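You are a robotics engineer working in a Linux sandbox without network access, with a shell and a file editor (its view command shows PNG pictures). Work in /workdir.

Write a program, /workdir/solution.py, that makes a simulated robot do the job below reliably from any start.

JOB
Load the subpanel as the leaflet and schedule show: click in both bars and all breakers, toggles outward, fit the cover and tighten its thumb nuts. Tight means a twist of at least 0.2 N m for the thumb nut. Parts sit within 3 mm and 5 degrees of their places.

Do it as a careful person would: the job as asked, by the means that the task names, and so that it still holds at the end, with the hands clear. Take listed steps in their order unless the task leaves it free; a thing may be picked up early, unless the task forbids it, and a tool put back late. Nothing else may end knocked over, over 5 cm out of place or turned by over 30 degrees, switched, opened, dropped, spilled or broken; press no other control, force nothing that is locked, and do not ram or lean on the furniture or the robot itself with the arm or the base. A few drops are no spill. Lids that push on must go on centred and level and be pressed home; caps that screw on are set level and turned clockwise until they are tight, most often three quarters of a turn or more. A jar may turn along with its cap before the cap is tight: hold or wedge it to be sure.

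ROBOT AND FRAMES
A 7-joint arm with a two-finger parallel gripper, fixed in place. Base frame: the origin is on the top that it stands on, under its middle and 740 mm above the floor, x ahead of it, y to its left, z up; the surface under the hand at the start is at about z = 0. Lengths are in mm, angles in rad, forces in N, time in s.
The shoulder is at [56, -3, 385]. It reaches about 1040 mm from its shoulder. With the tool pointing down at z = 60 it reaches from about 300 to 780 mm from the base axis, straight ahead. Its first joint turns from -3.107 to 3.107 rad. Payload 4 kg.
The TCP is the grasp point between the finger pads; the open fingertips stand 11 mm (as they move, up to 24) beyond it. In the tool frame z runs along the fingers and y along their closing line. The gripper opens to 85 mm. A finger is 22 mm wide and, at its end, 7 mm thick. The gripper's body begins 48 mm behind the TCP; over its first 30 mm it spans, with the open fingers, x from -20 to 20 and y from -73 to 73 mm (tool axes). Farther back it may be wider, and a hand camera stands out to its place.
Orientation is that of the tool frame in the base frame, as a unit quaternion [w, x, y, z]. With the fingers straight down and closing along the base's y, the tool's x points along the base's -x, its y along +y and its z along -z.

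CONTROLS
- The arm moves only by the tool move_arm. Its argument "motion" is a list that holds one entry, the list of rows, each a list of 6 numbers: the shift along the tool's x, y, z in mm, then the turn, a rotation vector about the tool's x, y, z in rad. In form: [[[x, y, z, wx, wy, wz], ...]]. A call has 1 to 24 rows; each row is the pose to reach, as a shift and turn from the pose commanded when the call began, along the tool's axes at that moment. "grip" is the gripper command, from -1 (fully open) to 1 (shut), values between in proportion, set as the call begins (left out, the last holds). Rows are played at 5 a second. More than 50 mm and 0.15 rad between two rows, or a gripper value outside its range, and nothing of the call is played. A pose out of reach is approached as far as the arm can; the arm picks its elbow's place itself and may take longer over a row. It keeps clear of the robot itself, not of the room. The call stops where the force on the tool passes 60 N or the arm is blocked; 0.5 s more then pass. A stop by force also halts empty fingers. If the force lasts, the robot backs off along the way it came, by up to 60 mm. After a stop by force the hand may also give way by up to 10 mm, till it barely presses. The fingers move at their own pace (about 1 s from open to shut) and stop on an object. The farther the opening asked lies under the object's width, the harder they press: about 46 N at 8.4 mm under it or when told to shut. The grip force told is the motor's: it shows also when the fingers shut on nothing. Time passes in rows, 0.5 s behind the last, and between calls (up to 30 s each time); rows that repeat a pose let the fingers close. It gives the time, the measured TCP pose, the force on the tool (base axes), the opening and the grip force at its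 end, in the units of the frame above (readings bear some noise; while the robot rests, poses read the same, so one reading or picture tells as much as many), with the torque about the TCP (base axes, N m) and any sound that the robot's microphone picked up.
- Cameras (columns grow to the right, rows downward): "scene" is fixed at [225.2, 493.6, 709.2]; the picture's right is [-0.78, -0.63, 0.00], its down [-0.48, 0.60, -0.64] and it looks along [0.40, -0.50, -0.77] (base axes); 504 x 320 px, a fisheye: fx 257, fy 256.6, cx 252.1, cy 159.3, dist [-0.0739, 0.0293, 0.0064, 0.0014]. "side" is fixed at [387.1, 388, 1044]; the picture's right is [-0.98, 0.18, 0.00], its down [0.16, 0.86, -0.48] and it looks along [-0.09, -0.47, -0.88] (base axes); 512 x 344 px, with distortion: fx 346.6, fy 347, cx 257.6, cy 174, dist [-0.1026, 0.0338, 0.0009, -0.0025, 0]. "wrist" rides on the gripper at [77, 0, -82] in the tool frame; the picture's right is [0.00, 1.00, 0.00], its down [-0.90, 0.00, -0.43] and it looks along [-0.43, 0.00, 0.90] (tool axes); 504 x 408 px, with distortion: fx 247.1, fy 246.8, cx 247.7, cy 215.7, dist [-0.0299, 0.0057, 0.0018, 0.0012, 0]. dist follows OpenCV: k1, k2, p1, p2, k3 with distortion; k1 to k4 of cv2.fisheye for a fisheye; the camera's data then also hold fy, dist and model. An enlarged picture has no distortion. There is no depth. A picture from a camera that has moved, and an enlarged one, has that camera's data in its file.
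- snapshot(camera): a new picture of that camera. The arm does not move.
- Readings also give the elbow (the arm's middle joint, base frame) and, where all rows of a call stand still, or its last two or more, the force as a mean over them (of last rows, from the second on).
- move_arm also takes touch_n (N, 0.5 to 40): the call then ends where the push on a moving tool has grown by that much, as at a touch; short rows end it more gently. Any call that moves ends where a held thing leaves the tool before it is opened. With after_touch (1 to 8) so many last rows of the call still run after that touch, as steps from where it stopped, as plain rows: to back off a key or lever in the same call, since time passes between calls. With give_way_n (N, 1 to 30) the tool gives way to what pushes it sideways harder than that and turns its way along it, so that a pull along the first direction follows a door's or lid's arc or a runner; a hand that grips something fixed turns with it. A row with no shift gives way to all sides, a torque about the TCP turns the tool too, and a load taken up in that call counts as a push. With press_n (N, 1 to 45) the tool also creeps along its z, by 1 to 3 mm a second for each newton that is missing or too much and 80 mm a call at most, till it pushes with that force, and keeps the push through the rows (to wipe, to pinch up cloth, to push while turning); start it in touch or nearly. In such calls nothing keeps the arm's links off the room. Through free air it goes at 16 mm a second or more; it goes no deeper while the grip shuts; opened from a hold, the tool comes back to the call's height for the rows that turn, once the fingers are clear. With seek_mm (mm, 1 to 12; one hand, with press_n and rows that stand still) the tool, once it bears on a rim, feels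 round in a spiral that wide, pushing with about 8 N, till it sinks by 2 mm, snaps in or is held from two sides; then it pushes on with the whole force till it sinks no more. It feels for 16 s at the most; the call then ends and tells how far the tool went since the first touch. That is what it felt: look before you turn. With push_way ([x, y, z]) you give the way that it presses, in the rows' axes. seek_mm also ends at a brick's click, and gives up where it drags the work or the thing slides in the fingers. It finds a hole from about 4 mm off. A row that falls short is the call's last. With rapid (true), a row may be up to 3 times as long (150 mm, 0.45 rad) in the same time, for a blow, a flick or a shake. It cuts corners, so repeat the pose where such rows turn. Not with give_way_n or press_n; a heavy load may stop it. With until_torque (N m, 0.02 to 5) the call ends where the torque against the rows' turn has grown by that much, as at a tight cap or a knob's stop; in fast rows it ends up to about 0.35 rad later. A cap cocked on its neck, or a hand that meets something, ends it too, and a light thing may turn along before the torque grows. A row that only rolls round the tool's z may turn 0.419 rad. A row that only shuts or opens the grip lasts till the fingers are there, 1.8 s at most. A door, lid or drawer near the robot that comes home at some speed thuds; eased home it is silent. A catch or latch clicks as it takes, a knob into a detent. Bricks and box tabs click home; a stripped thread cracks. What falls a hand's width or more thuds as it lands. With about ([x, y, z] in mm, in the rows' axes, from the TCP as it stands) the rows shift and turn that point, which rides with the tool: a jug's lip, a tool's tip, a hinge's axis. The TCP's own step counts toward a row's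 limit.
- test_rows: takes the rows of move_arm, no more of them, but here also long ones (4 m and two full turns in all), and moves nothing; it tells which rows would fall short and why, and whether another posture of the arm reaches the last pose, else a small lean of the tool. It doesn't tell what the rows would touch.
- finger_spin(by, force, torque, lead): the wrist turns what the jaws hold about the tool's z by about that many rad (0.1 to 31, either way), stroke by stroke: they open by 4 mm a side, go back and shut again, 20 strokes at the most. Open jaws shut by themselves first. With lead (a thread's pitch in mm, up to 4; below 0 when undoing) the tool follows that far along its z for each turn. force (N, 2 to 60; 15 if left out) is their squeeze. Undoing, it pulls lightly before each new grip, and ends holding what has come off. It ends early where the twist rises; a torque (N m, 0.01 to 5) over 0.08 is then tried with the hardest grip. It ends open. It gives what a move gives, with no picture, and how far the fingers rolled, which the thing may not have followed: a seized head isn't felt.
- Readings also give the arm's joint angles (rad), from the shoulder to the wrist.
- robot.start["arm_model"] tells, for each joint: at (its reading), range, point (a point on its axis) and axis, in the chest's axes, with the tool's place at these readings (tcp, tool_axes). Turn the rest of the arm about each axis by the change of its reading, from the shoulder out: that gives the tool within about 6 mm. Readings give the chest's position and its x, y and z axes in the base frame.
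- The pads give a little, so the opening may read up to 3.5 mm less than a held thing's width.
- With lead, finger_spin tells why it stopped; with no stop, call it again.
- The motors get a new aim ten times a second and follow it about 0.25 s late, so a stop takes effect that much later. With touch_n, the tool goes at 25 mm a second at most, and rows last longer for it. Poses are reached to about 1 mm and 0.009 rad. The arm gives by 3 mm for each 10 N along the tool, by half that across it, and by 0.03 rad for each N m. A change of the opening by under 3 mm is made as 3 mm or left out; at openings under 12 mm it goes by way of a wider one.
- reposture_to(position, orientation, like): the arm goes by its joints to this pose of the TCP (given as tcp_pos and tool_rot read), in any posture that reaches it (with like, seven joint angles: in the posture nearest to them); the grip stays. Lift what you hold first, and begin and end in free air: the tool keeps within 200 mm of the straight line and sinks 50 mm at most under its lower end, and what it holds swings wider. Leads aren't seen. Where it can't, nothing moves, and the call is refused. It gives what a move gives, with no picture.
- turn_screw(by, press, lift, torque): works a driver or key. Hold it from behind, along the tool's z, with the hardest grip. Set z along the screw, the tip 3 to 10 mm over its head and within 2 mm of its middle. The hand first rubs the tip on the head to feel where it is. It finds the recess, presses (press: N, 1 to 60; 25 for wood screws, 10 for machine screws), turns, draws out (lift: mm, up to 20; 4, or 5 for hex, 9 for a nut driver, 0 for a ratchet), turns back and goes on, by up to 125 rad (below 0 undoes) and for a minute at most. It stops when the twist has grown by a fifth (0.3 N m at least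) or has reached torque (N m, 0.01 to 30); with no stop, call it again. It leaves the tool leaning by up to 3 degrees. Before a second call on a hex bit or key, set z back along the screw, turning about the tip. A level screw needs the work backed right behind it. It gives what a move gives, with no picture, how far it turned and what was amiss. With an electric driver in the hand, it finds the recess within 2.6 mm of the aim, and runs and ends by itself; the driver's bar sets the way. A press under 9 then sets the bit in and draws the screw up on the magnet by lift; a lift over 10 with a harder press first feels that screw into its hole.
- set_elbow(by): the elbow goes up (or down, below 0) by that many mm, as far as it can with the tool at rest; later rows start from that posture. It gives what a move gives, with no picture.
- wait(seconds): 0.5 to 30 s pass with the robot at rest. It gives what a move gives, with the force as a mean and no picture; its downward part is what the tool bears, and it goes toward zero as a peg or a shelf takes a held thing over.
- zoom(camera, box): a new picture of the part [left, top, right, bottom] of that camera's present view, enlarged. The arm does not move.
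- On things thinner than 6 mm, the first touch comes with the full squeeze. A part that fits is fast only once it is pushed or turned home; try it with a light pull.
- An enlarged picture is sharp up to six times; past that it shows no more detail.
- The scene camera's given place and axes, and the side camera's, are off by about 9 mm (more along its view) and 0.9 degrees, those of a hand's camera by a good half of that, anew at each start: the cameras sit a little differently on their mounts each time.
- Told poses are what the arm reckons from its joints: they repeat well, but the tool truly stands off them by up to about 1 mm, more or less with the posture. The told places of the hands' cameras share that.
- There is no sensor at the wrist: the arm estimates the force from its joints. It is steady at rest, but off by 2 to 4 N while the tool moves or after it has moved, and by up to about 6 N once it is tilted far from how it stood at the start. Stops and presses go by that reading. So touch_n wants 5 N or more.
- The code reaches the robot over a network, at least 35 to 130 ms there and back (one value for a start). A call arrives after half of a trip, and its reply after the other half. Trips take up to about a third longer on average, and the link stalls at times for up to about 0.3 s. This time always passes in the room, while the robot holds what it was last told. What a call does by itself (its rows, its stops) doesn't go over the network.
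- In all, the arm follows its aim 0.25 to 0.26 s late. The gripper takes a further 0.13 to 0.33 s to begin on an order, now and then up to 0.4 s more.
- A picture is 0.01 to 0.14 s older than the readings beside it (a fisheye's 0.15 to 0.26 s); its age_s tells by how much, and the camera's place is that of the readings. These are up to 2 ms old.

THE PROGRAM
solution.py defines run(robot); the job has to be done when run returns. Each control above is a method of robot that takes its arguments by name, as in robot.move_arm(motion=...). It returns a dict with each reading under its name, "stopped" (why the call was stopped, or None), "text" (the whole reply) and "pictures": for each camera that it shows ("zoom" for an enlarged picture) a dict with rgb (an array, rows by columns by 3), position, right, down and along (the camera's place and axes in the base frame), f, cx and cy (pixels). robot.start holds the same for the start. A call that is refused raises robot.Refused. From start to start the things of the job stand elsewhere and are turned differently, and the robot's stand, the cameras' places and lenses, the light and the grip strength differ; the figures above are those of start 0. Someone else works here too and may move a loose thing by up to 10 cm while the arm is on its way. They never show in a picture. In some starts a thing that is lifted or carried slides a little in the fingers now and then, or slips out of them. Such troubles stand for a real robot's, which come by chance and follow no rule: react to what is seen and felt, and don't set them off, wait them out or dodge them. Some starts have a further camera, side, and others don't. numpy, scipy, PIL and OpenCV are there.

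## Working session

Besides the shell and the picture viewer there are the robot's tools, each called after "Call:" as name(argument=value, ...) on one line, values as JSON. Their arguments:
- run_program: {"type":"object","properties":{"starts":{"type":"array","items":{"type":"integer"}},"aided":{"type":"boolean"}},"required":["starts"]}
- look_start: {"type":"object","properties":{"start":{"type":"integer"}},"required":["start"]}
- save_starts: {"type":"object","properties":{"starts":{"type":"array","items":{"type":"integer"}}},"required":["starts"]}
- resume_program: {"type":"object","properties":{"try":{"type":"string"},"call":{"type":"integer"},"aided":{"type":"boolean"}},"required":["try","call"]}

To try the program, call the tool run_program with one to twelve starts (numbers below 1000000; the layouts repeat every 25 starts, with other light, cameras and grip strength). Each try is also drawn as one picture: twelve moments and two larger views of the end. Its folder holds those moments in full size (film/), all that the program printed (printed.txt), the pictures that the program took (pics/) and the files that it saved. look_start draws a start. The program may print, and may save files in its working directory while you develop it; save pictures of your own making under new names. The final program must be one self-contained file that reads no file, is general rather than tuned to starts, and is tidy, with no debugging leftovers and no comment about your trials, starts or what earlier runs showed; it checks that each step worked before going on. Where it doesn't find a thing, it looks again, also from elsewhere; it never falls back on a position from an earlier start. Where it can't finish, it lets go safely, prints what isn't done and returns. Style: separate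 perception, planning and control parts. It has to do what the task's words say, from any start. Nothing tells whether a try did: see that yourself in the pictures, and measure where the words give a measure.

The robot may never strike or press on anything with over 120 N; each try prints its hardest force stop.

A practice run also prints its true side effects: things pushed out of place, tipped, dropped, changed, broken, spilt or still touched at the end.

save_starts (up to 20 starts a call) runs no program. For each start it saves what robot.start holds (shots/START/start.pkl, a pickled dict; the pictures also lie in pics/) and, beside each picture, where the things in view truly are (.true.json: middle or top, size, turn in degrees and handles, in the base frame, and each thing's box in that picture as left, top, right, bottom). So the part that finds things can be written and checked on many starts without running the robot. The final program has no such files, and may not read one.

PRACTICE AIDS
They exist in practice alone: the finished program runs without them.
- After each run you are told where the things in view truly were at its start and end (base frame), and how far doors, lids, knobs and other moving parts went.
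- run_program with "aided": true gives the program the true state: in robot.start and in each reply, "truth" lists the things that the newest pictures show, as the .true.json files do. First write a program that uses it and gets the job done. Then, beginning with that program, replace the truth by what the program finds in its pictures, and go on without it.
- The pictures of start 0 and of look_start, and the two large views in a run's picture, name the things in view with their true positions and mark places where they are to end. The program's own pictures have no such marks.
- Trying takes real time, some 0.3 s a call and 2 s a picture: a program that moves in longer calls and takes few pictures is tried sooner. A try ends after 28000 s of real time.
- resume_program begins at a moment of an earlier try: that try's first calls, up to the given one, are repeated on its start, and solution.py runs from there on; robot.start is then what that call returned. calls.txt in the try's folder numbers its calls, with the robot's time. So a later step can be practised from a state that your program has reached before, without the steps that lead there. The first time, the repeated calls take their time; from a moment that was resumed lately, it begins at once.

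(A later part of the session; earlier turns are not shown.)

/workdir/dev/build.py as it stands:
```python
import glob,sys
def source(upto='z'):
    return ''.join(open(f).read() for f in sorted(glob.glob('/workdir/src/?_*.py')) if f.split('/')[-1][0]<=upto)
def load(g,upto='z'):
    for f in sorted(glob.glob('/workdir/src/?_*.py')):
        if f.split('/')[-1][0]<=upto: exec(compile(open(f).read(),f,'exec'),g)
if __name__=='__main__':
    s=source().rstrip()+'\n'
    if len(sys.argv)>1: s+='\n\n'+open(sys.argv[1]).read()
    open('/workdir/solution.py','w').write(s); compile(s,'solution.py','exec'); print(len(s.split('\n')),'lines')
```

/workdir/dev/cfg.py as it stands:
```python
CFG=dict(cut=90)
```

Call:
run_program(starts=[430,431,432,433,434,435,436,437,438,439], aided=false)

```text
start 430: the program ran to its end; ended at 2072 s after 1008 calls; force stops 0; side effects: none; picture: runs/054_start430/film.png
truly, at the start (base frame, mm): subpanel middle [310.0, 100.0, 42.0], turned -90.0 degrees; panel cover middle [207.0, -243.0, 9.0], turned -89.0 degrees; neutral bar middle [451.0, -183.0, 7.0], turned 170.0 degrees; ground bar middle [610.0, -174.0, 7.0], turned -121.0 degrees; dryer breaker middle [404.0, 422.0, 34.0], turned -93.0 degrees; fifteen amp breaker middle [196.0, 466.0, 12.0], turned -132.0 degrees; ground fault breaker middle [488.0, 466.0, 12.0], turned 89.0 degrees; fifteen amp breaker middle [102.0, 522.0, 12.0], turned 123.0 degrees; fifteen amp breaker middle [246.0, 314.0, 12.0], turned -35.0 degrees; ground fault breaker middle [496.0, 138.0, 12.0], turned 59.0 degrees; twenty amp breaker middle [495.0, 365.0, 12.0], turned -146.0 degrees; arc fault breaker middle [139.0, 324.0, 12.0], turned -89.0 degrees; twenty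 amp breaker middle [261.0, 643.0, 12.0], turned -103.0 degrees; range breaker middle [450.0, 568.0, 25.0], turned -95.0 degrees; arc fault breaker middle [301.0, 483.0, 12.0], turned 102.0 degrees; twenty amp breaker middle [322.0, 299.0, 12.0], turned -80.0 degrees
truly, at the end (base frame, mm): subpanel middle [309.0, 99.0, 42.0], turned -90.0 degrees; panel cover middle [309.0, 99.0, 75.0], turned -90.0 degrees; neutral bar middle [309.0, 212.0, 47.0], turned -90.0 degrees; ground bar middle [309.0, -14.0, 47.0], turned -90.0 degrees; dryer breaker middle [373.0, 141.0, 48.0], turned -90.0 degrees; fifteen amp breaker middle [335.0, 141.0, 48.0], turned -90.0 degrees; ground fault breaker middle [309.0, 141.0, 48.0], turned -90.0 degrees; fifteen amp breaker middle [284.0, 141.0, 48.0], turned -90.0 degrees; fifteen amp breaker middle [258.0, 141.0, 48.0], turned -90.0 degrees; ground fault breaker middle [233.0, 140.0, 48.0], turned -90.0 degrees; twenty amp breaker middle [385.0, 58.0, 48.0], turned -90.0 degrees; arc fault breaker middle [258.0, 58.0, 48.0], turned -90.0 degrees; twenty amp breaker middle [335.0, 58.0, 48.0], turned -90.0 degrees; range breaker middle [297.0, 58.0, 48.0], turned -90.0 degrees; arc fault breaker middle [360.0, 58.0, 48.0], turned -90.0 degrees; twenty amp breaker middle [233.0, 57.0, 48.0], turned -90.0 degrees
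dryer breaker, left column, place 1: it is no longer where it was; trying again
15 A breaker, left column, place 5: it slipped out of the fingers; trying again
range breaker, right column, place 4: it slipped out of the fingers; trying again
20 A breaker, right column, place 6: it slipped out of the fingers; trying again
step 16 t=2072 real=2292

start 431: the program ran to its end; ended at 1973 s after 987 calls; force stops 0; side effects: none; picture: runs/054_start431/film.png
truly, at the start (base frame, mm): subpanel middle [284.0, 145.0, 42.0], turned -90.0 degrees; panel cover middle [246.0, -181.0, 9.0], turned -93.0 degrees; neutral bar middle [537.0, -107.0, 7.0], turned -87.0 degrees; ground bar middle [460.0, -354.0, 7.0], turned 161.0 degrees; dryer breaker middle [332.0, 494.0, 25.0], turned 89.0 degrees; fifteen amp breaker middle [118.0, 619.0, 12.0], turned 165.0 degrees; ground fault breaker middle [356.0, 359.0, 12.0], turned 177.0 degrees; fifteen amp breaker middle [29.0, 334.0, 12.0], turned 10.0 degrees; fifteen amp breaker middle [480.0, 482.0, 12.0], turned -93.0 degrees; ground fault breaker middle [311.0, 603.0, 12.0], turned -75.0 degrees; twenty amp breaker middle [406.0, 684.0, 12.0], turned -169.0 degrees; arc fault breaker middle [257.0, 705.0, 12.0], turned -2.0 degrees; twenty amp breaker middle [472.0, 377.0, 12.0], turned 95.0 degrees; range breaker middle [447.0, 587.0, 25.0], turned 91.0 degrees; arc fault breaker middle [249.0, 351.0, 34.0], turned -130.0 degrees; twenty amp breaker middle [180.0, 480.0, 12.0], turned 79.0 degrees
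truly, at the end (base frame, mm): subpanel middle [285.0, 143.0, 42.0], turned -90.0 degrees; panel cover middle [285.0, 142.0, 75.0], turned -90.0 degrees; neutral bar middle [284.0, 256.0, 47.0], turned -90.0 degrees; ground bar middle [285.0, 30.0, 47.0], turned 90.0 degrees; dryer breaker middle [348.0, 184.0, 48.0], turned -90.0 degrees; fifteen amp breaker middle [310.0, 184.0, 48.0], turned -90.0 degrees; ground fault breaker middle [284.0, 184.0, 48.0], turned -90.0 degrees; fifteen amp breaker middle [234.0, 184.0, 48.0], turned -90.0 degrees; fifteen amp breaker middle [259.0, 184.0, 48.0], turned -90.0 degrees; ground fault breaker middle [208.0, 184.0, 48.0], turned -90.0 degrees; twenty amp breaker middle [209.0, 101.0, 48.0], turned -90.0 degrees; arc fault breaker middle [336.0, 101.0, 48.0], turned -90.0 degrees; twenty amp breaker middle [310.0, 101.0, 48.0], turned -90.0 degrees; range breaker middle [272.0, 101.0, 48.0], turned -90.0 degrees; arc fault breaker middle [234.0, 101.0, 48.0], turned -90.0 degrees; twenty amp breaker middle [361.0, 101.0, 48.0], turned -90.0 degrees
step 16 t=1973 real=2158

start 432: the program ran to its end; ended at 2033 s after 1005 calls; force stops 0; side effects: none; picture: runs/054_start432/film.png
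truly, at the start (base frame, mm): subpanel middle [309.0, 139.0, 42.0], turned -90.0 degrees; panel cover middle [261.0, -212.0, 9.0], turned -91.0 degrees; neutral bar middle [599.0, -153.0, 7.0], turned -171.0 degrees; ground bar middle [488.0, -13.0, 7.0], turned 13.0 degrees; dryer breaker middle [439.0, 345.0, 25.0], turned -91.0 degrees; fifteen amp breaker middle [298.0, 478.0, 12.0], turned -35.0 degrees; ground fault breaker middle [128.0, 271.0, 34.0], turned -80.0 degrees; fifteen amp breaker middle [60.0, 588.0, 12.0], turned 100.0 degrees; fifteen amp breaker middle [126.0, 401.0, 12.0], turned -123.0 degrees; ground fault breaker middle [503.0, 482.0, 12.0], turned 178.0 degrees; twenty amp breaker middle [271.0, 668.0, 12.0], turned -102.0 degrees; arc fault breaker middle [173.0, 538.0, 12.0], turned 132.0 degrees; twenty amp breaker middle [394.0, 556.0, 12.0], turned -65.0 degrees; range breaker middle [443.0, 671.0, 25.0], turned 130.0 degrees; arc fault breaker middle [307.0, 341.0, 34.0], turned -98.0 degrees; twenty amp breaker middle [410.0, 462.0, 12.0], turned 113.0 degrees
truly, at the end (base frame, mm): subpanel middle [309.0, 139.0, 42.0], turned -90.0 degrees; panel cover middle [310.0, 139.0, 75.0], turned -90.0 degrees; neutral bar middle [308.0, 252.0, 47.0], turned -89.0 degrees; ground bar middle [310.0, 26.0, 47.0], turned 90.0 degrees; dryer breaker middle [372.0, 181.0, 48.0], turned -90.0 degrees; fifteen amp breaker middle [284.0, 180.0, 48.0], turned -89.0 degrees; ground fault breaker middle [233.0, 180.0, 48.0], turned -90.0 degrees; fifteen amp breaker middle [334.0, 181.0, 48.0], turned -89.0 degrees; fifteen amp breaker middle [258.0, 180.0, 48.0], turned -90.0 degrees; ground fault breaker middle [309.0, 181.0, 48.0],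 turned -90.0 degrees; twenty amp breaker middle [335.0, 98.0, 48.0], turned -90.0 degrees; arc fault breaker middle [360.0, 98.0, 48.0], turned -89.0 degrees; twenty amp breaker middle [386.0, 98.0, 48.0], turned -90.0 degrees; range breaker middle [297.0, 98.0, 48.0], turned -90.0 degrees; arc fault breaker middle [259.0, 97.0, 48.0], turned -90.0 degrees; twenty amp breaker middle [233.0, 97.0, 48.0], turned -90.0 degrees
step 16 t=2033 real=2245

start 433: the program ran to its end; ended at 2310 s after 1160 calls; force stops 0; side effects: none; picture: runs/054_start433/film.png
truly, at the start (base frame, mm): subpanel middle [310.0, 100.0, 42.0], turned -90.0 degrees; panel cover middle [254.0, -234.0, 9.0], turned -92.0 degrees; neutral bar middle [469.0, -1.0, 7.0], turned 7.0 degrees; ground bar middle [503.0, -310.0, 7.0], turned -79.0 degrees; dryer breaker middle [370.0, 407.0, 25.0], turned -4.0 degrees; fifteen amp breaker middle [284.0, 457.0, 34.0], turned -88.0 degrees; ground fault breaker middle [96.0, 306.0, 12.0], turned -78.0 degrees; fifteen amp breaker middle [240.0, 633.0, 12.0], turned -148.0 degrees; fifteen amp breaker middle [200.0, 503.0, 12.0], turned -44.0 degrees; ground fault breaker middle [462.0, 301.0, 12.0], turned 42.0 degrees; twenty amp breaker middle [486.0, 587.0, 12.0], turned -151.0 degrees; arc fault breaker middle [88.0, 418.0, 12.0], turned -173.0 degrees; twenty amp breaker middle [350.0, 561.0, 12.0], turned -99.0 degrees; range breaker middle [491.0, 477.0, 25.0], turned 100.0 degrees; arc fault breaker middle [212.0, 317.0, 12.0], turned 119.0 degrees; twenty amp breaker middle [360.0, 286.0, 12.0], turned 33.0 degrees
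truly, at the end (base frame, mm): subpanel middle [310.0, 100.0, 42.0], turned -90.0 degrees; panel cover middle [310.0, 100.0, 75.0], turned -90.0 degrees; neutral bar middle [311.0, 213.0, 47.0], turned 90.0 degrees; ground bar middle [310.0, -13.0, 47.0], turned -90.0 degrees; dryer breaker middle [374.0, 141.0, 48.0], turned -90.0 degrees; fifteen amp breaker middle [260.0, 142.0, 48.0], turned -91.0 degrees; ground fault breaker middle [310.0, 141.0, 48.0], turned -90.0 degrees; fifteen amp breaker middle [285.0, 142.0, 48.0], turned -90.0 degrees; fifteen amp breaker middle [336.0, 141.0, 48.0], turned -90.0 degrees; ground fault breaker middle [234.0, 142.0, 48.0], turned -90.0 degrees; twenty amp breaker middle [234.0, 59.0, 48.0], turned -90.0 degrees; arc fault breaker middle [361.0, 58.0, 48.0], turned -90.0 degrees; twenty amp breaker middle [336.0, 58.0, 48.0], turned -90.0 degrees; range breaker middle [298.0, 59.0, 48.0], turned -90.0 degrees; arc fault breaker middle [259.0, 59.0, 48.0], turned -90.0 degrees; twenty amp breaker middle [386.0, 58.0, 48.0], turned -90.0 degrees
dryer breaker, left column, place 1: it slipped out of the fingers; trying again
15 A breaker, left column, place 4: it slipped out of the fingers; trying again
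20 A breaker, right column, place 1: the fingers met something; trying again
20 A breaker, right column, place 1: the fingers met something; trying again
range breaker, right column, place 4: the fingers did not close on it as they should; tryi
step 16 t=2310 real=2516

start 434: the program ran to its end; ended at 431 s after 166 calls; force stops 0; side effects: none; picture: runs/054_start434/film.png
truly, at the start (base frame, mm): subpanel middle [269.0, 106.0, 42.0], turned -86.0 degrees; panel cover middle [260.0, -247.0, 9.0], turned -83.0 degrees; neutral bar middle [441.0, -73.0, 9.0], turned 11.0 degrees; ground bar middle [592.0, -215.0, 7.0], turned 142.0 degrees; dryer breaker middle [395.0, 332.0, 25.0], turned 15.0 degrees; fifteen amp breaker middle [283.0, 340.0, 12.0], turned -135.0 degrees; ground fault breaker middle [-15.0, 516.0, 12.0], turned 71.0 degrees; fifteen amp breaker middle [286.0, 423.0, 34.0], turned -87.0 degrees; fifteen amp breaker middle [302.0, 646.0, 12.0], turned -32.0 degrees; ground fault breaker middle [122.0, 329.0, 12.0], turned 101.0 degrees; twenty amp breaker middle [436.0, 545.0, 12.0], turned 92.0 degrees; arc fault breaker middle [134.0, 495.0, 12.0], turned -95.0 degrees; twenty amp breaker middle [421.0, 444.0, 12.0], turned -156.0 degrees; range breaker middle [340.0, 569.0, 25.0], turned 177.0 degrees; arc fault breaker middle [230.0, 537.0, 12.0], turned 83.0 degrees; twenty amp breaker middle [-7.0, 341.0, 12.0], turned -34.0 degrees
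truly, at the end (base frame, mm): subpanel middle [270.0, 106.0, 42.0], turned -86.0 degrees; panel cover middle [260.0, -247.0, 9.0], turned -83.0 degrees; neutral bar middle [262.0, 219.0, 47.0], turned 94.0 degrees; ground bar middle [592.0, -215.0, 7.0], turned 142.0 degrees; dryer breaker middle [395.0, 332.0, 25.0], turned 15.0 degrees; fifteen amp breaker middle [283.0, 340.0, 12.0], turned -135.0 degrees; ground fault breaker middle [-15.0, 516.0, 12.0], turned 71.0 degrees; fifteen amp breaker middle [286.0, 423.0, 34.0], turned -87.0 degrees; fifteen amp breaker middle [302.0, 646.0, 12.0], turned -32.0 degrees; ground fault breaker middle [122.0, 329.0, 12.0], turned 101.0 degrees; twenty amp breaker middle [436.0, 545.0, 12.0], turned 92.0 degrees; arc fault breaker middle [134.0, 495.0, 12.0], turned -95.0 degrees; twenty amp breaker middle [421.0, 444.0, 12.0], turned -156.0 degrees; range breaker middle [340.0, 569.0, 25.0], turned 177.0 degrees; arc fault breaker middle [230.0, 537.0, 12.0], turned 83.0 degrees; twenty amp breaker middle [-7.0, 341.0, 12.0], turned -34.0 degrees
ground bar, right holder: there is no room for the fingers; trying again
ground bar, right holder: there is no room for the fingers; trying again
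ground bar, right holder: there is no room for the fingers; trying again
ground bar, right holder: there is no room for the fingers; trying again
ground bar, right holder: there is no room for the fingers; trying again
ground bar, right holder: there is no room for the fingers; trying again
ground bar, right holder: there is no room for the fingers; trying again
ground bar, right holder: there is no room for the fingers; trying again
ground bar, right holder: there is no room for the fingers; trying again
ground bar, right holder: there is no room for the fingers; trying again
ground bar, right holder: there is no room for the fingers; trying again
ground bar, right holder: there is no room for the fingers; trying again
Stopped: the ground bar would not go to its place. Not done: ground bar (right holder); dr
step 1 t=431 real=896

start 435: the program ran to its end; ended at 1705 s after 935 calls; force stops 0; side effects: none; picture: runs/054_start435/film.png
truly, at the start (base frame, mm): subpanel middle [310.0, 150.0, 42.0], turned -90.0 degrees; panel cover middle [259.0, -209.0, 9.0], turned -97.0 degrees; neutral bar middle [490.0, 1.0, 9.0], turned 9.0 degrees; ground bar middle [538.0, -364.0, 7.0], turned -6.0 degrees; dryer breaker middle [405.0, 354.0, 25.0], turned 81.0 degrees; fifteen amp breaker middle [232.0, 596.0, 12.0], turned -89.0 degrees; ground fault breaker middle [92.0, 263.0, 12.0], turned -74.0 degrees; fifteen amp breaker middle [128.0, 635.0, 12.0], turned 126.0 degrees; fifteen amp breaker middle [92.0, 461.0, 12.0], turned 86.0 degrees; ground fault breaker middle [477.0, 232.0, 12.0], turned -133.0 degrees; twenty amp breaker middle [316.0, 636.0, 12.0], turned -53.0 degrees; arc fault breaker middle [140.0, 357.0, 12.0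], turned -166.0 degrees; twenty amp breaker middle [302.0, 490.0, 12.0], turned -87.0 degrees; range breaker middle [486.0, 660.0, 25.0], turned -174.0 degrees; arc fault breaker middle [201.0, 482.0, 12.0], turned 78.0 degrees; twenty amp breaker middle [290.0, 349.0, 12.0], turned -54.0 degrees
truly, at the end (base frame, mm): subpanel middle [311.0, 150.0, 42.0], turned -90.0 degrees; panel cover middle [259.0, -209.0, 9.0], turned -97.0 degrees; neutral bar middle [311.0, 263.0, 47.0], turned 90.0 degrees; ground bar middle [311.0, 37.0, 47.0], turned -90.0 degrees; dryer breaker middle [374.0, 191.0, 48.0], turned -90.0 degrees; fifteen amp breaker middle [260.0, 191.0, 48.0], turned -90.0 degrees; ground fault breaker middle [234.0, 191.0, 49.0], turned 90.0 degrees; fifteen amp breaker middle [336.0, 191.0, 48.0], turned -90.0 degrees; fifteen amp breaker middle [285.0, 191.0, 48.0], turned -90.0 degrees; ground fault breaker middle [311.0, 191.0, 48.0], turned -90.0 degrees; twenty amp breaker middle [336.0, 108.0, 48.0], turned -90.0 degrees; arc fault breaker middle [362.0, 108.0, 48.0], turned -90.0 degrees; twenty amp breaker middle [387.0, 108.0, 48.0], turned -90.0 degrees; range breaker middle [298.0, 108.0, 48.0], turned -90.0 degrees; arc fault breaker middle [260.0, 108.0, 48.0], turned -90.0 degrees; twenty amp breaker middle [235.0, 108.0, 48.0], turned -90.0 degrees
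ground fault breaker, left column, place 3: it is no longer where it was; trying again
range breaker, right column, place 4: the fingers met something; trying again
range breaker, right column, place 4: it is no longer where it was; trying again
cover, on the studs: there is no room for the fingers; trying again
cover, on the studs: there is no room for the fingers; trying again
cover, on the studs: there is no room for the fingers; trying again
cover, on the studs: there is no room for the fingers; trying again
cover, on the studs: there is no room for the fingers; trying again
cover, on the studs: there is no room for the fingers; trying again
cover, on the studs: there is no room for the fingers; trying again
cover, on the studs: there is no room for the fingers; trying again
cover, on the studs: there is no room for the fingers; trying again
cover, on the studs: there is no room for the fingers; trying again
cover, on the studs: there is no room for the fingers; trying again
cover, on the studs: there is no room for the fingers; trying again
Stopped: the cover would not go to its place. Not done: cover (on the studs); thumb nut (b
step 14 t=1704 real=1980

start 436: the program ran to its end; ended at 2406 s after 1157 calls; force stops 0; side effects: none; picture: runs/054_start436/film.png
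truly, at the start (base frame, mm): subpanel middle [276.0, -207.0, 42.0], turned -135.0 degrees; panel cover middle [-36.0, -392.0, 9.0], turned -147.0 degrees; neutral bar middle [175.0, -499.0, 7.0], turned 124.0 degrees; ground bar middle [260.0, -666.0, 7.0], turned -18.0 degrees; dryer breaker middle [557.0, -30.0, 34.0], turned -132.0 degrees; fifteen amp breaker middle [672.0, -27.0, 12.0], turned 47.0 degrees; ground fault breaker middle [498.0, 12.0, 12.0], turned 48.0 degrees; fifteen amp breaker middle [493.0, -125.0, 12.0], turned 137.0 degrees; fifteen amp breaker middle [524.0, 162.0, 12.0], turned 3.0 degrees; ground fault breaker middle [183.0, 114.0, 12.0], turned -1.0 degrees; twenty amp breaker middle [373.0, 338.0, 12.0], turned 6.0 degrees; arc fault breaker middle [299.0, 110.0, 34.0], turned -140.0 degrees; twenty amp breaker middle [450.0, 241.0, 12.0], turned 160.0 degrees; range breaker middle [637.0, 102.0, 25.0], turned 33.0 degrees; arc fault breaker middle [353.0, 202.0, 12.0], turned 120.0 degrees; twenty amp breaker middle [366.0, -10.0, 12.0], turned 141.0 degrees
truly, at the end (base frame, mm): subpanel middle [276.0, -207.0, 42.0], turned -135.0 degrees; panel cover middle [276.0, -207.0, 75.0], turned -135.0 degrees; neutral bar middle [357.0, -128.0, 47.0], turned -136.0 degrees; ground bar middle [196.0, -287.0, 47.0], turned -136.0 degrees; dryer breaker middle [351.0, -223.0, 48.0], turned -135.0 degrees; fifteen amp breaker middle [270.0, -142.0, 48.0], turned -135.0 degrees; ground fault breaker middle [306.0, -178.0, 48.0], turned -136.0 degrees; fifteen amp breaker middle [324.0, -196.0, 48.0], turned -136.0 degrees; fifteen amp breaker middle [288.0, -160.0, 48.0], turned -135.0 degrees; ground fault breaker middle [252.0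, -124.0, 48.0], turned -135.0 degrees; twenty amp breaker middle [265.0, -255.0, 48.0], turned -135.0 degrees; arc fault breaker middle [211.0, -200.0, 48.0], turned -135.0 degrees; twenty amp breaker middle [193.0, -182.0, 48.0], turned -135.0 degrees; range breaker middle [238.0, -227.0, 48.0], turned -136.0 degrees; arc fault breaker middle [283.0, -273.0, 48.0], turned -135.0 degrees; twenty amp breaker middle [300.0, -291.0, 48.0], turned -135.0 degrees
dryer breaker, left column, place 1: it slipped out of the fingers; trying again
dryer breaker, left column, place 1: it slipped out of the fingers; trying again
ground fault breaker, left column, place 6: it slipped out of the fingers; trying again
ground fault breaker, left column, place 6: it is no longer where it was; trying again
20 A breaker, right column, place 6: it slipped out of the fingers; trying again
20 A breaker, right column, place 6: it slipped out of the fingers; trying again
20 A breaker, right column, place 6: it slipped out of the fingers; trying again
20 A breaker, right column, place 6: it slipped out of the fingers; trying again
step 16 t=2406 real=2661

start 437: the program ran to its end; ended at 1441 s after 660 calls; force stops 0; side effects: none; picture: runs/054_start437/film.png
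truly, at the start (base frame, mm): subpanel middle [302.0, 156.0, 42.0], turned -89.0 degrees; panel cover middle [259.0, -165.0, 9.0], turned 85.0 degrees; neutral bar middle [445.0, -159.0, 9.0], turned 18.0 degrees; ground bar middle [573.0, -153.0, 7.0], turned 22.0 degrees; dryer breaker middle [243.0, 709.0, 25.0], turned 98.0 degrees; fifteen amp breaker middle [26.0, 303.0, 12.0], turned 132.0 degrees; ground fault breaker middle [201.0, 358.0, 34.0], turned -93.0 degrees; fifteen amp breaker middle [461.0, 640.0, 12.0], turned -65.0 degrees; fifteen amp breaker middle [153.0, 472.0, 12.0], turned -127.0 degrees; ground fault breaker middle [471.0, 389.0, 12.0], turned -78.0 degrees; twenty amp breaker middle [296.0, 594.0, 12.0], turned 117.0 degrees; arc fault breaker middle [111.0, 585.0, 12.0], turned 75.0 degrees; twenty amp breaker middle [304.0, 372.0, 12.0], turned 8.0 degrees; range breaker middle [512.0, 518.0, 25.0], turned 93.0 degrees; arc fault breaker middle [345.0, 459.0, 12.0], turned 11.0 degrees; twenty amp breaker middle [477.0, 287.0, 12.0], turned -111.0 degrees
truly, at the end (base frame, mm): subpanel middle [303.0, 157.0, 42.0], turned -89.0 degrees; panel cover middle [259.0, -165.0, 9.0], turned 85.0 degrees; neutral bar middle [300.0, 270.0, 47.0], turned 91.0 degrees; ground bar middle [305.0, 44.0, 47.0], turned -89.0 degrees; dryer breaker middle [365.0, 200.0, 48.0], turned -89.0 degrees; fifteen amp breaker middle [276.0, 198.0, 48.0], turned -89.0 degrees; ground fault breaker middle [201.0, 358.0, 34.0], turned -93.0 degrees; fifteen amp breaker middle [116.0, 223.0, 12.0], turned -101.0 degrees; fifteen amp breaker middle [327.0, 199.0, 48.0], turned -89.0 degrees; ground fault breaker middle [302.0, 198.0, 48.0], turned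 -89.0 degrees; twenty amp breaker middle [296.0, 594.0, 12.0], turned 117.0 degrees; arc fault breaker middle [111.0, 585.0, 12.0], turned 75.0 degrees; twenty amp breaker middle [304.0, 372.0, 12.0], turned 8.0 degrees; range breaker middle [512.0, 518.0, 25.0], turned 93.0 degrees; arc fault breaker middle [345.0, 459.0, 12.0], turned 11.0 degrees; twenty amp breaker middle [477.0, 287.0, 12.0], turned -111.0 degrees
ground bar, right holder: it is no longer where it was; trying again
ground bar, right holder: it does not go in; trying again
15 A breaker, left column, place 5: it slipped out of the fingers; trying again
15 A breaker, left column, place 5: there is no room for the fingers; trying again
15 A breaker, left column, place 5: there is no room for the fingers; trying again
15 A breaker, left column, place 5: there is no room for the fingers; trying again
15 A breaker, left column, place 5: there is no room for the fingers; trying again
15 A breaker, left column, place 5: there is no room for the fingers; trying again
15 A breaker, left column, place 5: there is no room for the fingers; trying again
15 A breaker, left column, place 5: there is no room for the fingers; trying again
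15 A breaker, left column, place 5: there is no room for the fingers; trying again
15 A breaker, left column, place 5: there is no room for the fingers; trying again
15 A breaker, left column, place 5: there is no room for the fingers; trying again
15 A breaker, left column, place 5: there is no room for the fingers; trying again
Stopped: the 15 A breaker would not go to its place. Not done: 15 A breaker (left column, 
step 6 t=1441 real=1838

start 438: the program ran to its end; ended at 1816 s after 897 calls; force stops 0; side effects: none; picture: runs/054_start438/film.png
truly, at the start (base frame, mm): subpanel middle [310.0, 250.0, 42.0], turned -90.0 degrees; panel cover middle [270.0, -106.0, 9.0], turned -80.0 degrees; neutral bar middle [457.0, -52.0, 9.0], turned -15.0 degrees; ground bar middle [551.0, -191.0, 7.0], turned 67.0 degrees; dryer breaker middle [492.0, 504.0, 25.0], turned 88.0 degrees; fifteen amp breaker middle [339.0, 714.0, 12.0], turned 28.0 degrees; ground fault breaker middle [97.0, 398.0, 12.0], turned 85.0 degrees; fifteen amp breaker middle [281.0, 595.0, 12.0], turned 138.0 degrees; fifteen amp breaker middle [463.0, 685.0, 12.0], turned -26.0 degrees; ground fault breaker middle [438.0, 598.0, 12.0], turned -177.0 degrees; twenty amp breaker middle [281.0, 499.0, 12.0], turned 111.0 degrees; arc fault breaker middle [123.0, 510.0, 12.0], turned 14.0 degrees; twenty amp breaker middle [71.0, 655.0, 12.0], turned -123.0 degrees; range breaker middle [206.0, 678.0, 25.0], turned -61.0 degrees; arc fault breaker middle [482.0, 404.0, 12.0], turned 74.0 degrees; twenty amp breaker middle [291.0, 427.0, 34.0], turned 180.0 degrees
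truly, at the end (base frame, mm): subpanel middle [310.0, 250.0, 42.0], turned -90.0 degrees; panel cover middle [310.0, 250.0, 75.0], turned -90.0 degrees; neutral bar middle [310.0, 363.0, 47.0], turned 90.0 degrees; ground bar middle [310.0, 137.0, 47.0], turned -90.0 degrees; dryer breaker middle [374.0, 292.0, 48.0], turned -90.0 degrees; fifteen amp breaker middle [336.0, 292.0, 48.0], turned -90.0 degrees; ground fault breaker middle [234.0, 292.0, 48.0], turned -90.0 degrees; fifteen amp breaker middle [285.0, 292.0, 48.0], turned -90.0 degrees; fifteen amp breaker middle [259.0, 292.0, 48.0], turned -90.0 degrees; ground fault breaker middle [310.0, 292.0, 48.0], turned -90.0 degrees; twenty amp breaker middle [336.0, 209.0, 48.0], turned -90.0 degrees; arc fault breaker middle [259.0, 209.0, 48.0], turned -90.0 degrees; twenty amp breaker middle [386.0, 209.0, 48.0], turned -90.0 degrees; range breaker middle [298.0, 209.0, 48.0], turned -90.0 degrees; arc fault breaker middle [361.0, 209.0, 48.0], turned -90.0 degrees; twenty amp breaker middle [234.0, 209.0, 48.0], turned -90.0 degrees
neutral bar, left holder: it is no longer where it was; trying again
step 16 t=1816 real=2071

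start 439: the program ran to its end; ended at 1979 s after 964 calls; force stops 0; side effects: none; picture: runs/054_start439/film.png
truly, at the start (base frame, mm): subpanel middle [286.0, 243.0, 42.0], turned -92.0 degrees; panel cover middle [302.0, -109.0, 9.0], turned -96.0 degrees; neutral bar middle [496.0, 74.0, 7.0], turned 178.0 degrees; ground bar middle [631.0, -155.0, 7.0], turned -56.0 degrees; dryer breaker middle [326.0, 768.0, 25.0], turned -83.0 degrees; fifteen amp breaker middle [271.0, 660.0, 12.0], turned -173.0 degrees; ground fault breaker middle [147.0, 479.0, 12.0], turned 24.0 degrees; fifteen amp breaker middle [336.0, 579.0, 34.0], turned -92.0 degrees; fifteen amp breaker middle [235.0, 568.0, 12.0], turned -41.0 degrees; ground fault breaker middle [504.0, 555.0, 12.0], turned 134.0 degrees; twenty amp breaker middle [127.0, 722.0, 12.0], turned -128.0 degrees; arc fault breaker middle [432.0, 696.0, 12.0], turned -18.0 degrees; twenty amp breaker middle [36.0, 415.0, 12.0], turned -88.0 degrees; range breaker middle [101.0, 582.0, 25.0], turned -173.0 degrees; arc fault breaker middle [400.0, 515.0, 12.0], turned -136.0 degrees; twenty amp breaker middle [319.0, 448.0, 34.0], turned -69.0 degrees
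truly, at the end (base frame, mm): subpanel middle [286.0, 243.0, 42.0], turned -92.0 degrees; panel cover middle [286.0, 243.0, 75.0], turned -92.0 degrees; neutral bar middle [290.0, 356.0, 47.0], turned 88.0 degrees; ground bar middle [282.0, 130.0, 47.0], turned -92.0 degrees; dryer breaker middle [351.0, 282.0, 48.0], turned -92.0 degrees; fifteen amp breaker middle [262.0, 286.0, 48.0], turned -92.0 degrees; ground fault breaker middle [288.0, 285.0, 48.0], turned -92.0 degrees; fifteen amp breaker middle [313.0, 284.0, 48.0], turned -92.0 degrees; fifteen amp breaker middle [237.0, 287.0, 48.0], turned -92.0 degrees; ground fault breaker middle [212.0, 288.0, 48.0], turned -92.0 degrees; twenty amp breaker middle [361.0, 199.0, 48.0], turned -92.0 degrees; arc fault breaker middle [335.0, 200.0, 48.0], turned -92.0 degrees; twenty amp breaker middle [208.0, 205.0, 48.0], turned -92.0 degrees; range breaker middle [272.0, 202.0, 48.0], turned -92.0 degrees; arc fault breaker middle [234.0, 204.0, 48.0], turned -92.0 degrees; twenty amp breaker middle [310.0, 201.0, 48.0], turned -92.0 degrees
15 A breaker, left column, place 2: it is no longer where it was; trying again
ground fault breaker, left column, place 6: it is no longer where it was; trying again
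step 16 t=1979 real=2236
```

```bash
cd /workdir && cat dev/lg.sh && cat dev/harness.py && cat dev/d.py
```

```text
#!/bin/bash
# usage: lg.sh run [from_call] [to_call] [all]
f=$(ls -d /workdir/runs/$1* | head -1)/log.txt
awk -v a=${2:-0} -v b=${3:-99999} '/^ *[0-9]+ +[0-9]+ /{n=$1} n>=a && n<=b' $f | grep -v " pic \|fit refit" | if [ -z "$4" ]; then grep -v "^ *[0-9]* *[0-9]*    \. \|track -> gone  cpu\|search ->"; else cat; fi | sed 's/  */ /g' | cut -c1-${W:-190}
CFG = {}
exec(open('/workdir/dev/cfg.py').read())
_run = run
DEV = dict(calls=0, t=0.0, pic=0, depth=0)
def s6(T): return np.r_[T[:3, 3], np.degrees(rotvec(T))].round(1)
def log(*a): LOG.write(f"{DEV['calls']:4d} {DEV['t']:6.0f} " + ' '.join(str(x) for x in a) + '\n')
class Spy:
    def __init__(s, robot): s._r = robot; s.start = robot.start; s.Refused = robot.Refused
    def __getattr__(s, name):
        f = getattr(s._r, name)
        def call(**kw):
            try: r = f(**kw)
            except s.Refused as e: log('REFUSED', name, e); raise
            DEV['calls'] += 1; DEV['t'] = r.get('time', DEV['t'])
            if 'truth' in r: DEV['truth'] = r['truth']
            if 'tcp_pos' in r and name not in ('snapshot', 'zoom'):
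                extra = [l[:170] for l in r['text'].split('\n') if not l.startswith(('time', 'tcp_pos', 'tool_rot', 'ft_force', 'torque', 'opening', 'finger_force', 'joint', 'elbow', 'chest', 'mean f', 'stops so far'))]
                extra = [l.replace('out of reach, approached as far as the arm can:','OOR').replace("the force on the tool changed by as much as was asked; the commanded pose now lies on the row's line, as far along as the tool got", 'touch') for l in extra]
                o = {k: (np.round(v, 2) if k != 'push_way' else '') for k, v in kw.items() if k != 'motion'}
                log('   .', name if name != 'move_arm' else len(kw['motion'][0]), *[f'{k}={v}' for k, v in o.items()], 'p', np.array(r['tcp_pos']), 'F', np.array(r['ft_force']), 'Tz', r['torque'][2], 'op', r['opening'], 'q', np.array(r['joint angles']).round(1), 'el', round(r['elbow'][2]), *extra)
            return r
        return call
def pack(p): return dict(model=MODELS.index(p.model), pose=p.pose, score=p.score, misfits={KINDS.index(k): v for k, v in p.misfits.items()}, grain=p.grain, screws=p.screws)
def unpack(d): return Part(MODELS[d['model']], d['pose'], d['score'], {KINDS[k]: v for k, v in d['misfits'].items()}, d['grain'], d['screws'])
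def dump_scene(sc):
    return sc and dict(table=sc.table, panel=sc.panel, boards={(0 if k is LEAFLET else 1): v for k, v in sc.boards.items()}, loose=[pack(p) for p in sc.loose], fitted=[pack(p) for p in sc.fitted])
def load_scene(d):
    sc = Scene(d['table']); sc.panel = d['panel']; sc.boards = {(LEAFLET, SCHEDULE_BOARD)[k]: v for k, v in d['boards'].items()}
    sc.loose = [unpack(p) for p in d['loose']]; sc.fitted = [unpack(p) for p in d['fitted']]; return sc
def desc(p, sc=None):
    if p is None: return 'None'
    up = 'xyz'[abs(p.pose[2, :3]).argmax()]; up = ('+' if p.pose[2, 'xyz'.index(up)] > 0 else '-') + up
    m = sorted(p.misfits.values())
    return f"<{p.kind.name[:9]} {p.middle.round().astype(int)} {up} s={p.score:.2f} g={p.grain:.1f}" + (f" mis={m[0]:.2f}/{m[1]:.2f}" if len(m) > 1 else f" scr={p.screws:.1f}" if p.model in BARS else '') + '>'
def wrap(cls, name, before=None, after=None):
    f = getattr(cls, name)
    def g(self, *a, **k):
        if before: log(name, before(self, *a, **k))
        t = time.process_time(); r = f(self, *a, **k)
        if after: log(name, '->', after(self, r, *a, **k), f'cpu={time.process_time() - t:.1f}')
        return r
    setattr(cls, name, g)
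def install_spies():
    global fit
    view0 = Arm.view
    def view(self, picture):
        v = view0(self, picture); n = DEV['calls']; v.n = n
        d = {k: x for k, x in picture.items() if k != 'rgb'}; job = DEV.get('job')
        d.update(jpg=cv2.imencode('.jpg', picture['rgb'][:, :, ::-1], [cv2.IMWRITE_JPEG_QUALITY, 96, cv2.IMWRITE_JPEG_SAMPLING_FACTOR, cv2.IMWRITE_JPEG_SAMPLING_FACTOR_444])[1], told=v.told, opening=self.opening, mount=self.mount, truth=DEV.get('truth'),
                 held=self.held and (self.held.pose, self.held.width), scene=job and dump_scene(job.scene), part=job and job.part and pack(job.part), step=DEV.get('step'))
        pickle.dump(d, open(f'v{n:04d}.pkl', 'wb')); log('   pic', 'zoom' if 'dist' not in picture else 'wide'); return v
    Arm.view = view
    fit0 = fit
    def fit(shape, pose, views, ways, reach, blockers=Boxes()):
        r = fit0(shape, pose, views, ways, reach, blockers); who = sys._getframe(1).f_code.co_name
        if who not in ('judge', 'score_part', 'fit_in_hand', 'sight_panel', 'find_boards', 'refit', '<listcomp>', '<genexpr>'): log('   fit', who, f's={r.score:.2f} seen={r.seen:.2f}', s6(inverse(pose) @ r.pose))
        return r
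    global fit_in_hand, calibrate, sight_panel
    cal0, sp0 = calibrate, sight_panel
    def calibrate(s):
        r = cal0(s); log('   cal', len(s), s6(r[0]), s6(r[1])); return r
    def sight_panel(g, v, *a):
        r = sp0(g, v, *a); log('   sight', f's={r.score:.2f} seen={r.seen:.2f}', s6(inverse(g) @ r.pose)); return r
    fih = fit_in_hand
    def fit_in_hand(shape, grip, up, view, blockers):
        r, slid = fih(shape, grip, up, view, blockers); pose = view.tool @ inverse(grip.pose)
        log('   in_hand', f's={r.score:.2f} seen={r.seen:.2f} w={r.weight:.0f}', s6(shift(-shape.middle) @ inverse(pose) @ r.pose @ shift(shape.middle)), 'SLID' * bool(slid)); return r, slid
    def save(self, place):
        k = PLACES.index(place); DEV['step'] = k
        pickle.dump(dict(scene=dump_scene(self.scene), mount=self.arm.mount, offs=self.arm.camera_offsets, lens=self.arm.lens_picture, calls=DEV['calls']), open(f'state{k:02d}.pkl', 'wb'))
        if k >= CFG.get('stop', 99): raise Missing('dev stop')
        return f'===== {k} {place.kind.name} {place.where}'
    wrap(Job, 'fill', save)
    wrap(Scout, 'survey', None, lambda s, r: f'{len(s.scene.boards)} boards\n' + '\n'.join(desc(p) for p in s.scene.loose))
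    wrap(Scout, 'measure_panel', None, lambda s, r, *a: (r, s6(s.arm.mount), r and s6(s.scene.panel)))
    wrap(Scout, 'inspect', lambda s, p, *a: desc(p), lambda s, r, *a: desc(r))
    wrap(Scout, 'tour', lambda s, *a: '')
    wrap(Scene, 'track', None, lambda s, r, v: 'gone ' + ' '.join(desc(p) for p in s.vanished[-2:]))
    wrap(Scene, 'search', None, lambda s, r, *a, **k: len(s.loose))
    tilt = lambda T: round(np.degrees(np.arccos(np.clip(-T[2, 2], -1, 1))))
    wrap(Job, 'pick_up', lambda s, p, *a: desc(p), lambda s, r, *a: f'w={s.arm.held.width:.0f} tilt={tilt(s.arm.tool)}')
    wrap(Job, 'carry', None, lambda s, r, *a: f'place={r[1]} tilt={tilt(s.arm.tool)}')
    wrap(Job, 'twist', None, lambda s, r, nut, g, length, od: f'{r} len={length} od={od} z={s.arm.tool[2,3]:.1f}')
    for n in ('set_down', 'install', 'recover'): wrap(Job, n, lambda s, *a: '')
    wrap(Job, 'let_go', lambda s, *a, **k: f'snaps={s.arm.snaps} pops={s.arm.pops}')
    err0 = Setback.__init__
    def err(self, *a):
        if a and a[0] != 'there is no clear route': log('SETBACK', *a)
        else: log('   noroute')
        err0(self, *a)
    Setback.__init__ = err
def run(robot):
    global LOG
    globals()['print'] = lambda *a: (log('PRINT', *a), sys.stdout.write(' '.join(map(str, a))[:CFG.get('cut', 150)] + '\n'))
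    LOG = open('log.txt', 'w', buffering=1); install_spies(); t0 = time.time()
    init0 = Job.__init__
    def init(self, arm): init0(self, arm); DEV['job'] = self; arm.lens_picture = robot.start['pictures']['wrist']
    Job.__init__ = init
    if 'resume' in CFG:
        def when(folder, k): return next(float(l.split()[1]) for l in open(f'/workdir/runs/{folder}/log.txt') if f'fill ===== {k} ' in l)
        folder, k = min(CFG['resume'], key=lambda c: abs(when(*c) - robot.start['time'])); st = pickle.load(open(f'/workdir/runs/{folder}/state{k:02d}.pkl', 'rb')); DEV['calls'] = st['calls']
        robot.start['pictures'] = {'wrist': st['lens']}
        def survey(self): self.scene = load_scene(st['scene']); self.arm.mount = st['mount']; self.arm.camera_offsets = st['offs']
        Scout.survey = survey
        fill0 = Job.complete; Job.complete = lambda self, place: fill0(self, place) if PLACES.index(place) >= k else None
    if 'offset' in CFG:
        lower0 = Job.lower; rng = np.random.default_rng(1)
        Job.lower = lambda self, target, *a: lower0(self, shift(CFG['offset'] * (self.part.model is not KNOB) * heading(rng.uniform(0, 360))) @ target, *a)
    if 'extra' in CFG: exec(open(CFG['extra']).read(), globals())
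    if 'skip' in CFG:
        fill1 = Job.complete; Job.complete = lambda self, place: fill1(self, place) if PLACES.index(place) not in CFG['skip'] else None
    try: _run(Spy(robot))
    except Exception: log(traceback.format_exc()); print('CRASH', traceback.format_exc()[-500:])
    print(f"step {DEV.get('step')} t={DEV['t']:.0f} real={time.time() - t0:.0f}")
import sys,pickle,glob,json,time; sys.path.insert(0,'/workdir/dev')
import build; build.load(globals())
from layouts import things as truth_things
np.set_printoptions(precision=2,suppress=True,linewidth=200)
STARTS=sorted(int(d.split('/')[-1]) for d in glob.glob('/workdir/data/*'))
def LV(f,mount=np.eye(4)):
    p=pickle.load(open(f if f.endswith('.pkl') else f+'.pkl','rb')); T=np.eye(4); T[:3,:3]=p['rot'];T[:3,3]=p['tcp']
    v=View(p,frame(p['position'],np.array(p['right']),p['along']),p['opening'],mount); v.read=T; return v
def views(s,pat,mount=np.eye(4)): return [LV(f,mount) for f in sorted(glob.glob(f'/workdir/data/{s}/{pat}.pkl'))]
def true_pose(s,name):
    t=[t for t in truth_things(s) if t['name']==name][0]; return shift(*t['centre'][:2],0)@turn(Z,t['yaw'])
def canvas(v,k=2,gain=1.0): return np.clip(cv2.resize(v.rgb[:,:,::-1],None,fx=k,fy=k,interpolation=cv2.INTER_CUBIC)*gain,0,255).astype(np.uint8)
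def dots(im,v,P,col=(0,255,0),r=0):
    k=im.shape[1]/v.size[0]
    for u,w in np.round((v.project(P)+.5)*k-.5).astype(int):
        if 0<=u<im.shape[1] and 0<=w<im.shape[0]: im[max(w-r,0):w+r+1,max(u-r,0):u+r+1]=col
def draw(im,v,shape,pose,col=(0,255,0),r=0):
    ok=~shape.body.grown(-.15).hide(shape.sharp,apply(inverse(pose),v.eye)); dots(im,v,apply(pose,shape.points[ok]),col,r)
def wire(im,v,B,col=(0,255,255)):
    C=B.corners().reshape(-1,8,3)
    for c in C:
        for i in range(8):
            for b in (1,2,4):
                if not i&b: dots(im,v,np.linspace(c[i],c[i|b],int(np.linalg.norm(c[i]-c[i|b])*2)+2),col)
def mosaic(ims,nc,out='/workdir/tmp/m.png'):
    h=max(i.shape[0] for i in ims);w=max(i.shape[1] for i in ims); ims=[cv2.copyMakeBorder(i,0,h-i.shape[0],0,w-i.shape[1],0) for i in ims]
    while len(ims)%nc: ims.append(ims[0]*0)
    cv2.imwrite(out,np.vstack([np.hstack(ims[i:i+nc]) for i in range(0,len(ims),nc)]))
def show6(T): return np.r_[T[:3,3],np.degrees(rotvec(T))]
def unpack(d): return d and Part(MODELS[d['model']], d['pose'], d['score'], {KINDS[k]: v for k, v in d['misfits'].items()}, d['grain'], d['screws'])
def load_scene(d):
    if not d: return None
    sc = Scene(d['table']); sc.panel = d['panel']; sc.boards = {(LEAFLET, SCHEDULE_BOARD)[k]: v for k, v in d['boards'].items()}
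    sc.loose = [unpack(p) for p in d['loose']]; sc.fitted = [unpack(p) for p in d['fitted']]; return sc
def RD(run): return sorted(glob.glob(f"/workdir/runs/{run}*"),key=len)[0]
def RV(run,n,mount=None):
    p=pickle.load(open(f'{RD(run)}/v{n:04d}.pkl','rb')); p['rgb']=cv2.imdecode(p['jpg'],1)[:,:,::-1].copy()
    v=View(p,p['told'],p['opening'],p['mount'] if mount is None else mount); v.d=p; v.n=n; v.scene=load_scene(p['scene']); v.part=unpack(p['part']); return v
def RVS(run,a=0,b=9999,mount=None): return [RV(run,n,mount) for n in sorted(int(f[-8:-4]) for f in glob.glob(RD(run)+'/v*.pkl')) if a<=n<=b]
def RS(run,k):
    st=pickle.load(open(f'{RD(run)}/state{k:02d}.pkl','rb')); return load_scene(st['scene']),st
def desc(p):
    if p is None: return 'None'
    up = 'xyz'[abs(p.pose[2, :3]).argmax()]; up = ('+' if p.pose[2, 'xyz'.index(up)] > 0 else '-') + up
    m = sorted(p.misfits.values())
    return f"<{p.kind.name[:9]} {p.middle.round().astype(int)} {up} s={p.score:.2f} g={p.grain:.1f}" + (f" mis={m[0]:.2f}/{m[1]:.2f}" if len(m) > 1 else f" scr={p.screws:.1f}" if p.model in BARS else '') + '>'
def overlay(v,sc,k=2,gain=1.0):
    im=canvas(v,k,gain)
    for p in sc.loose+sc.fitted: draw(im,v,p.model.shape,p.pose,(0,255,0) if p in sc.loose else (255,255,0))
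    return im
```

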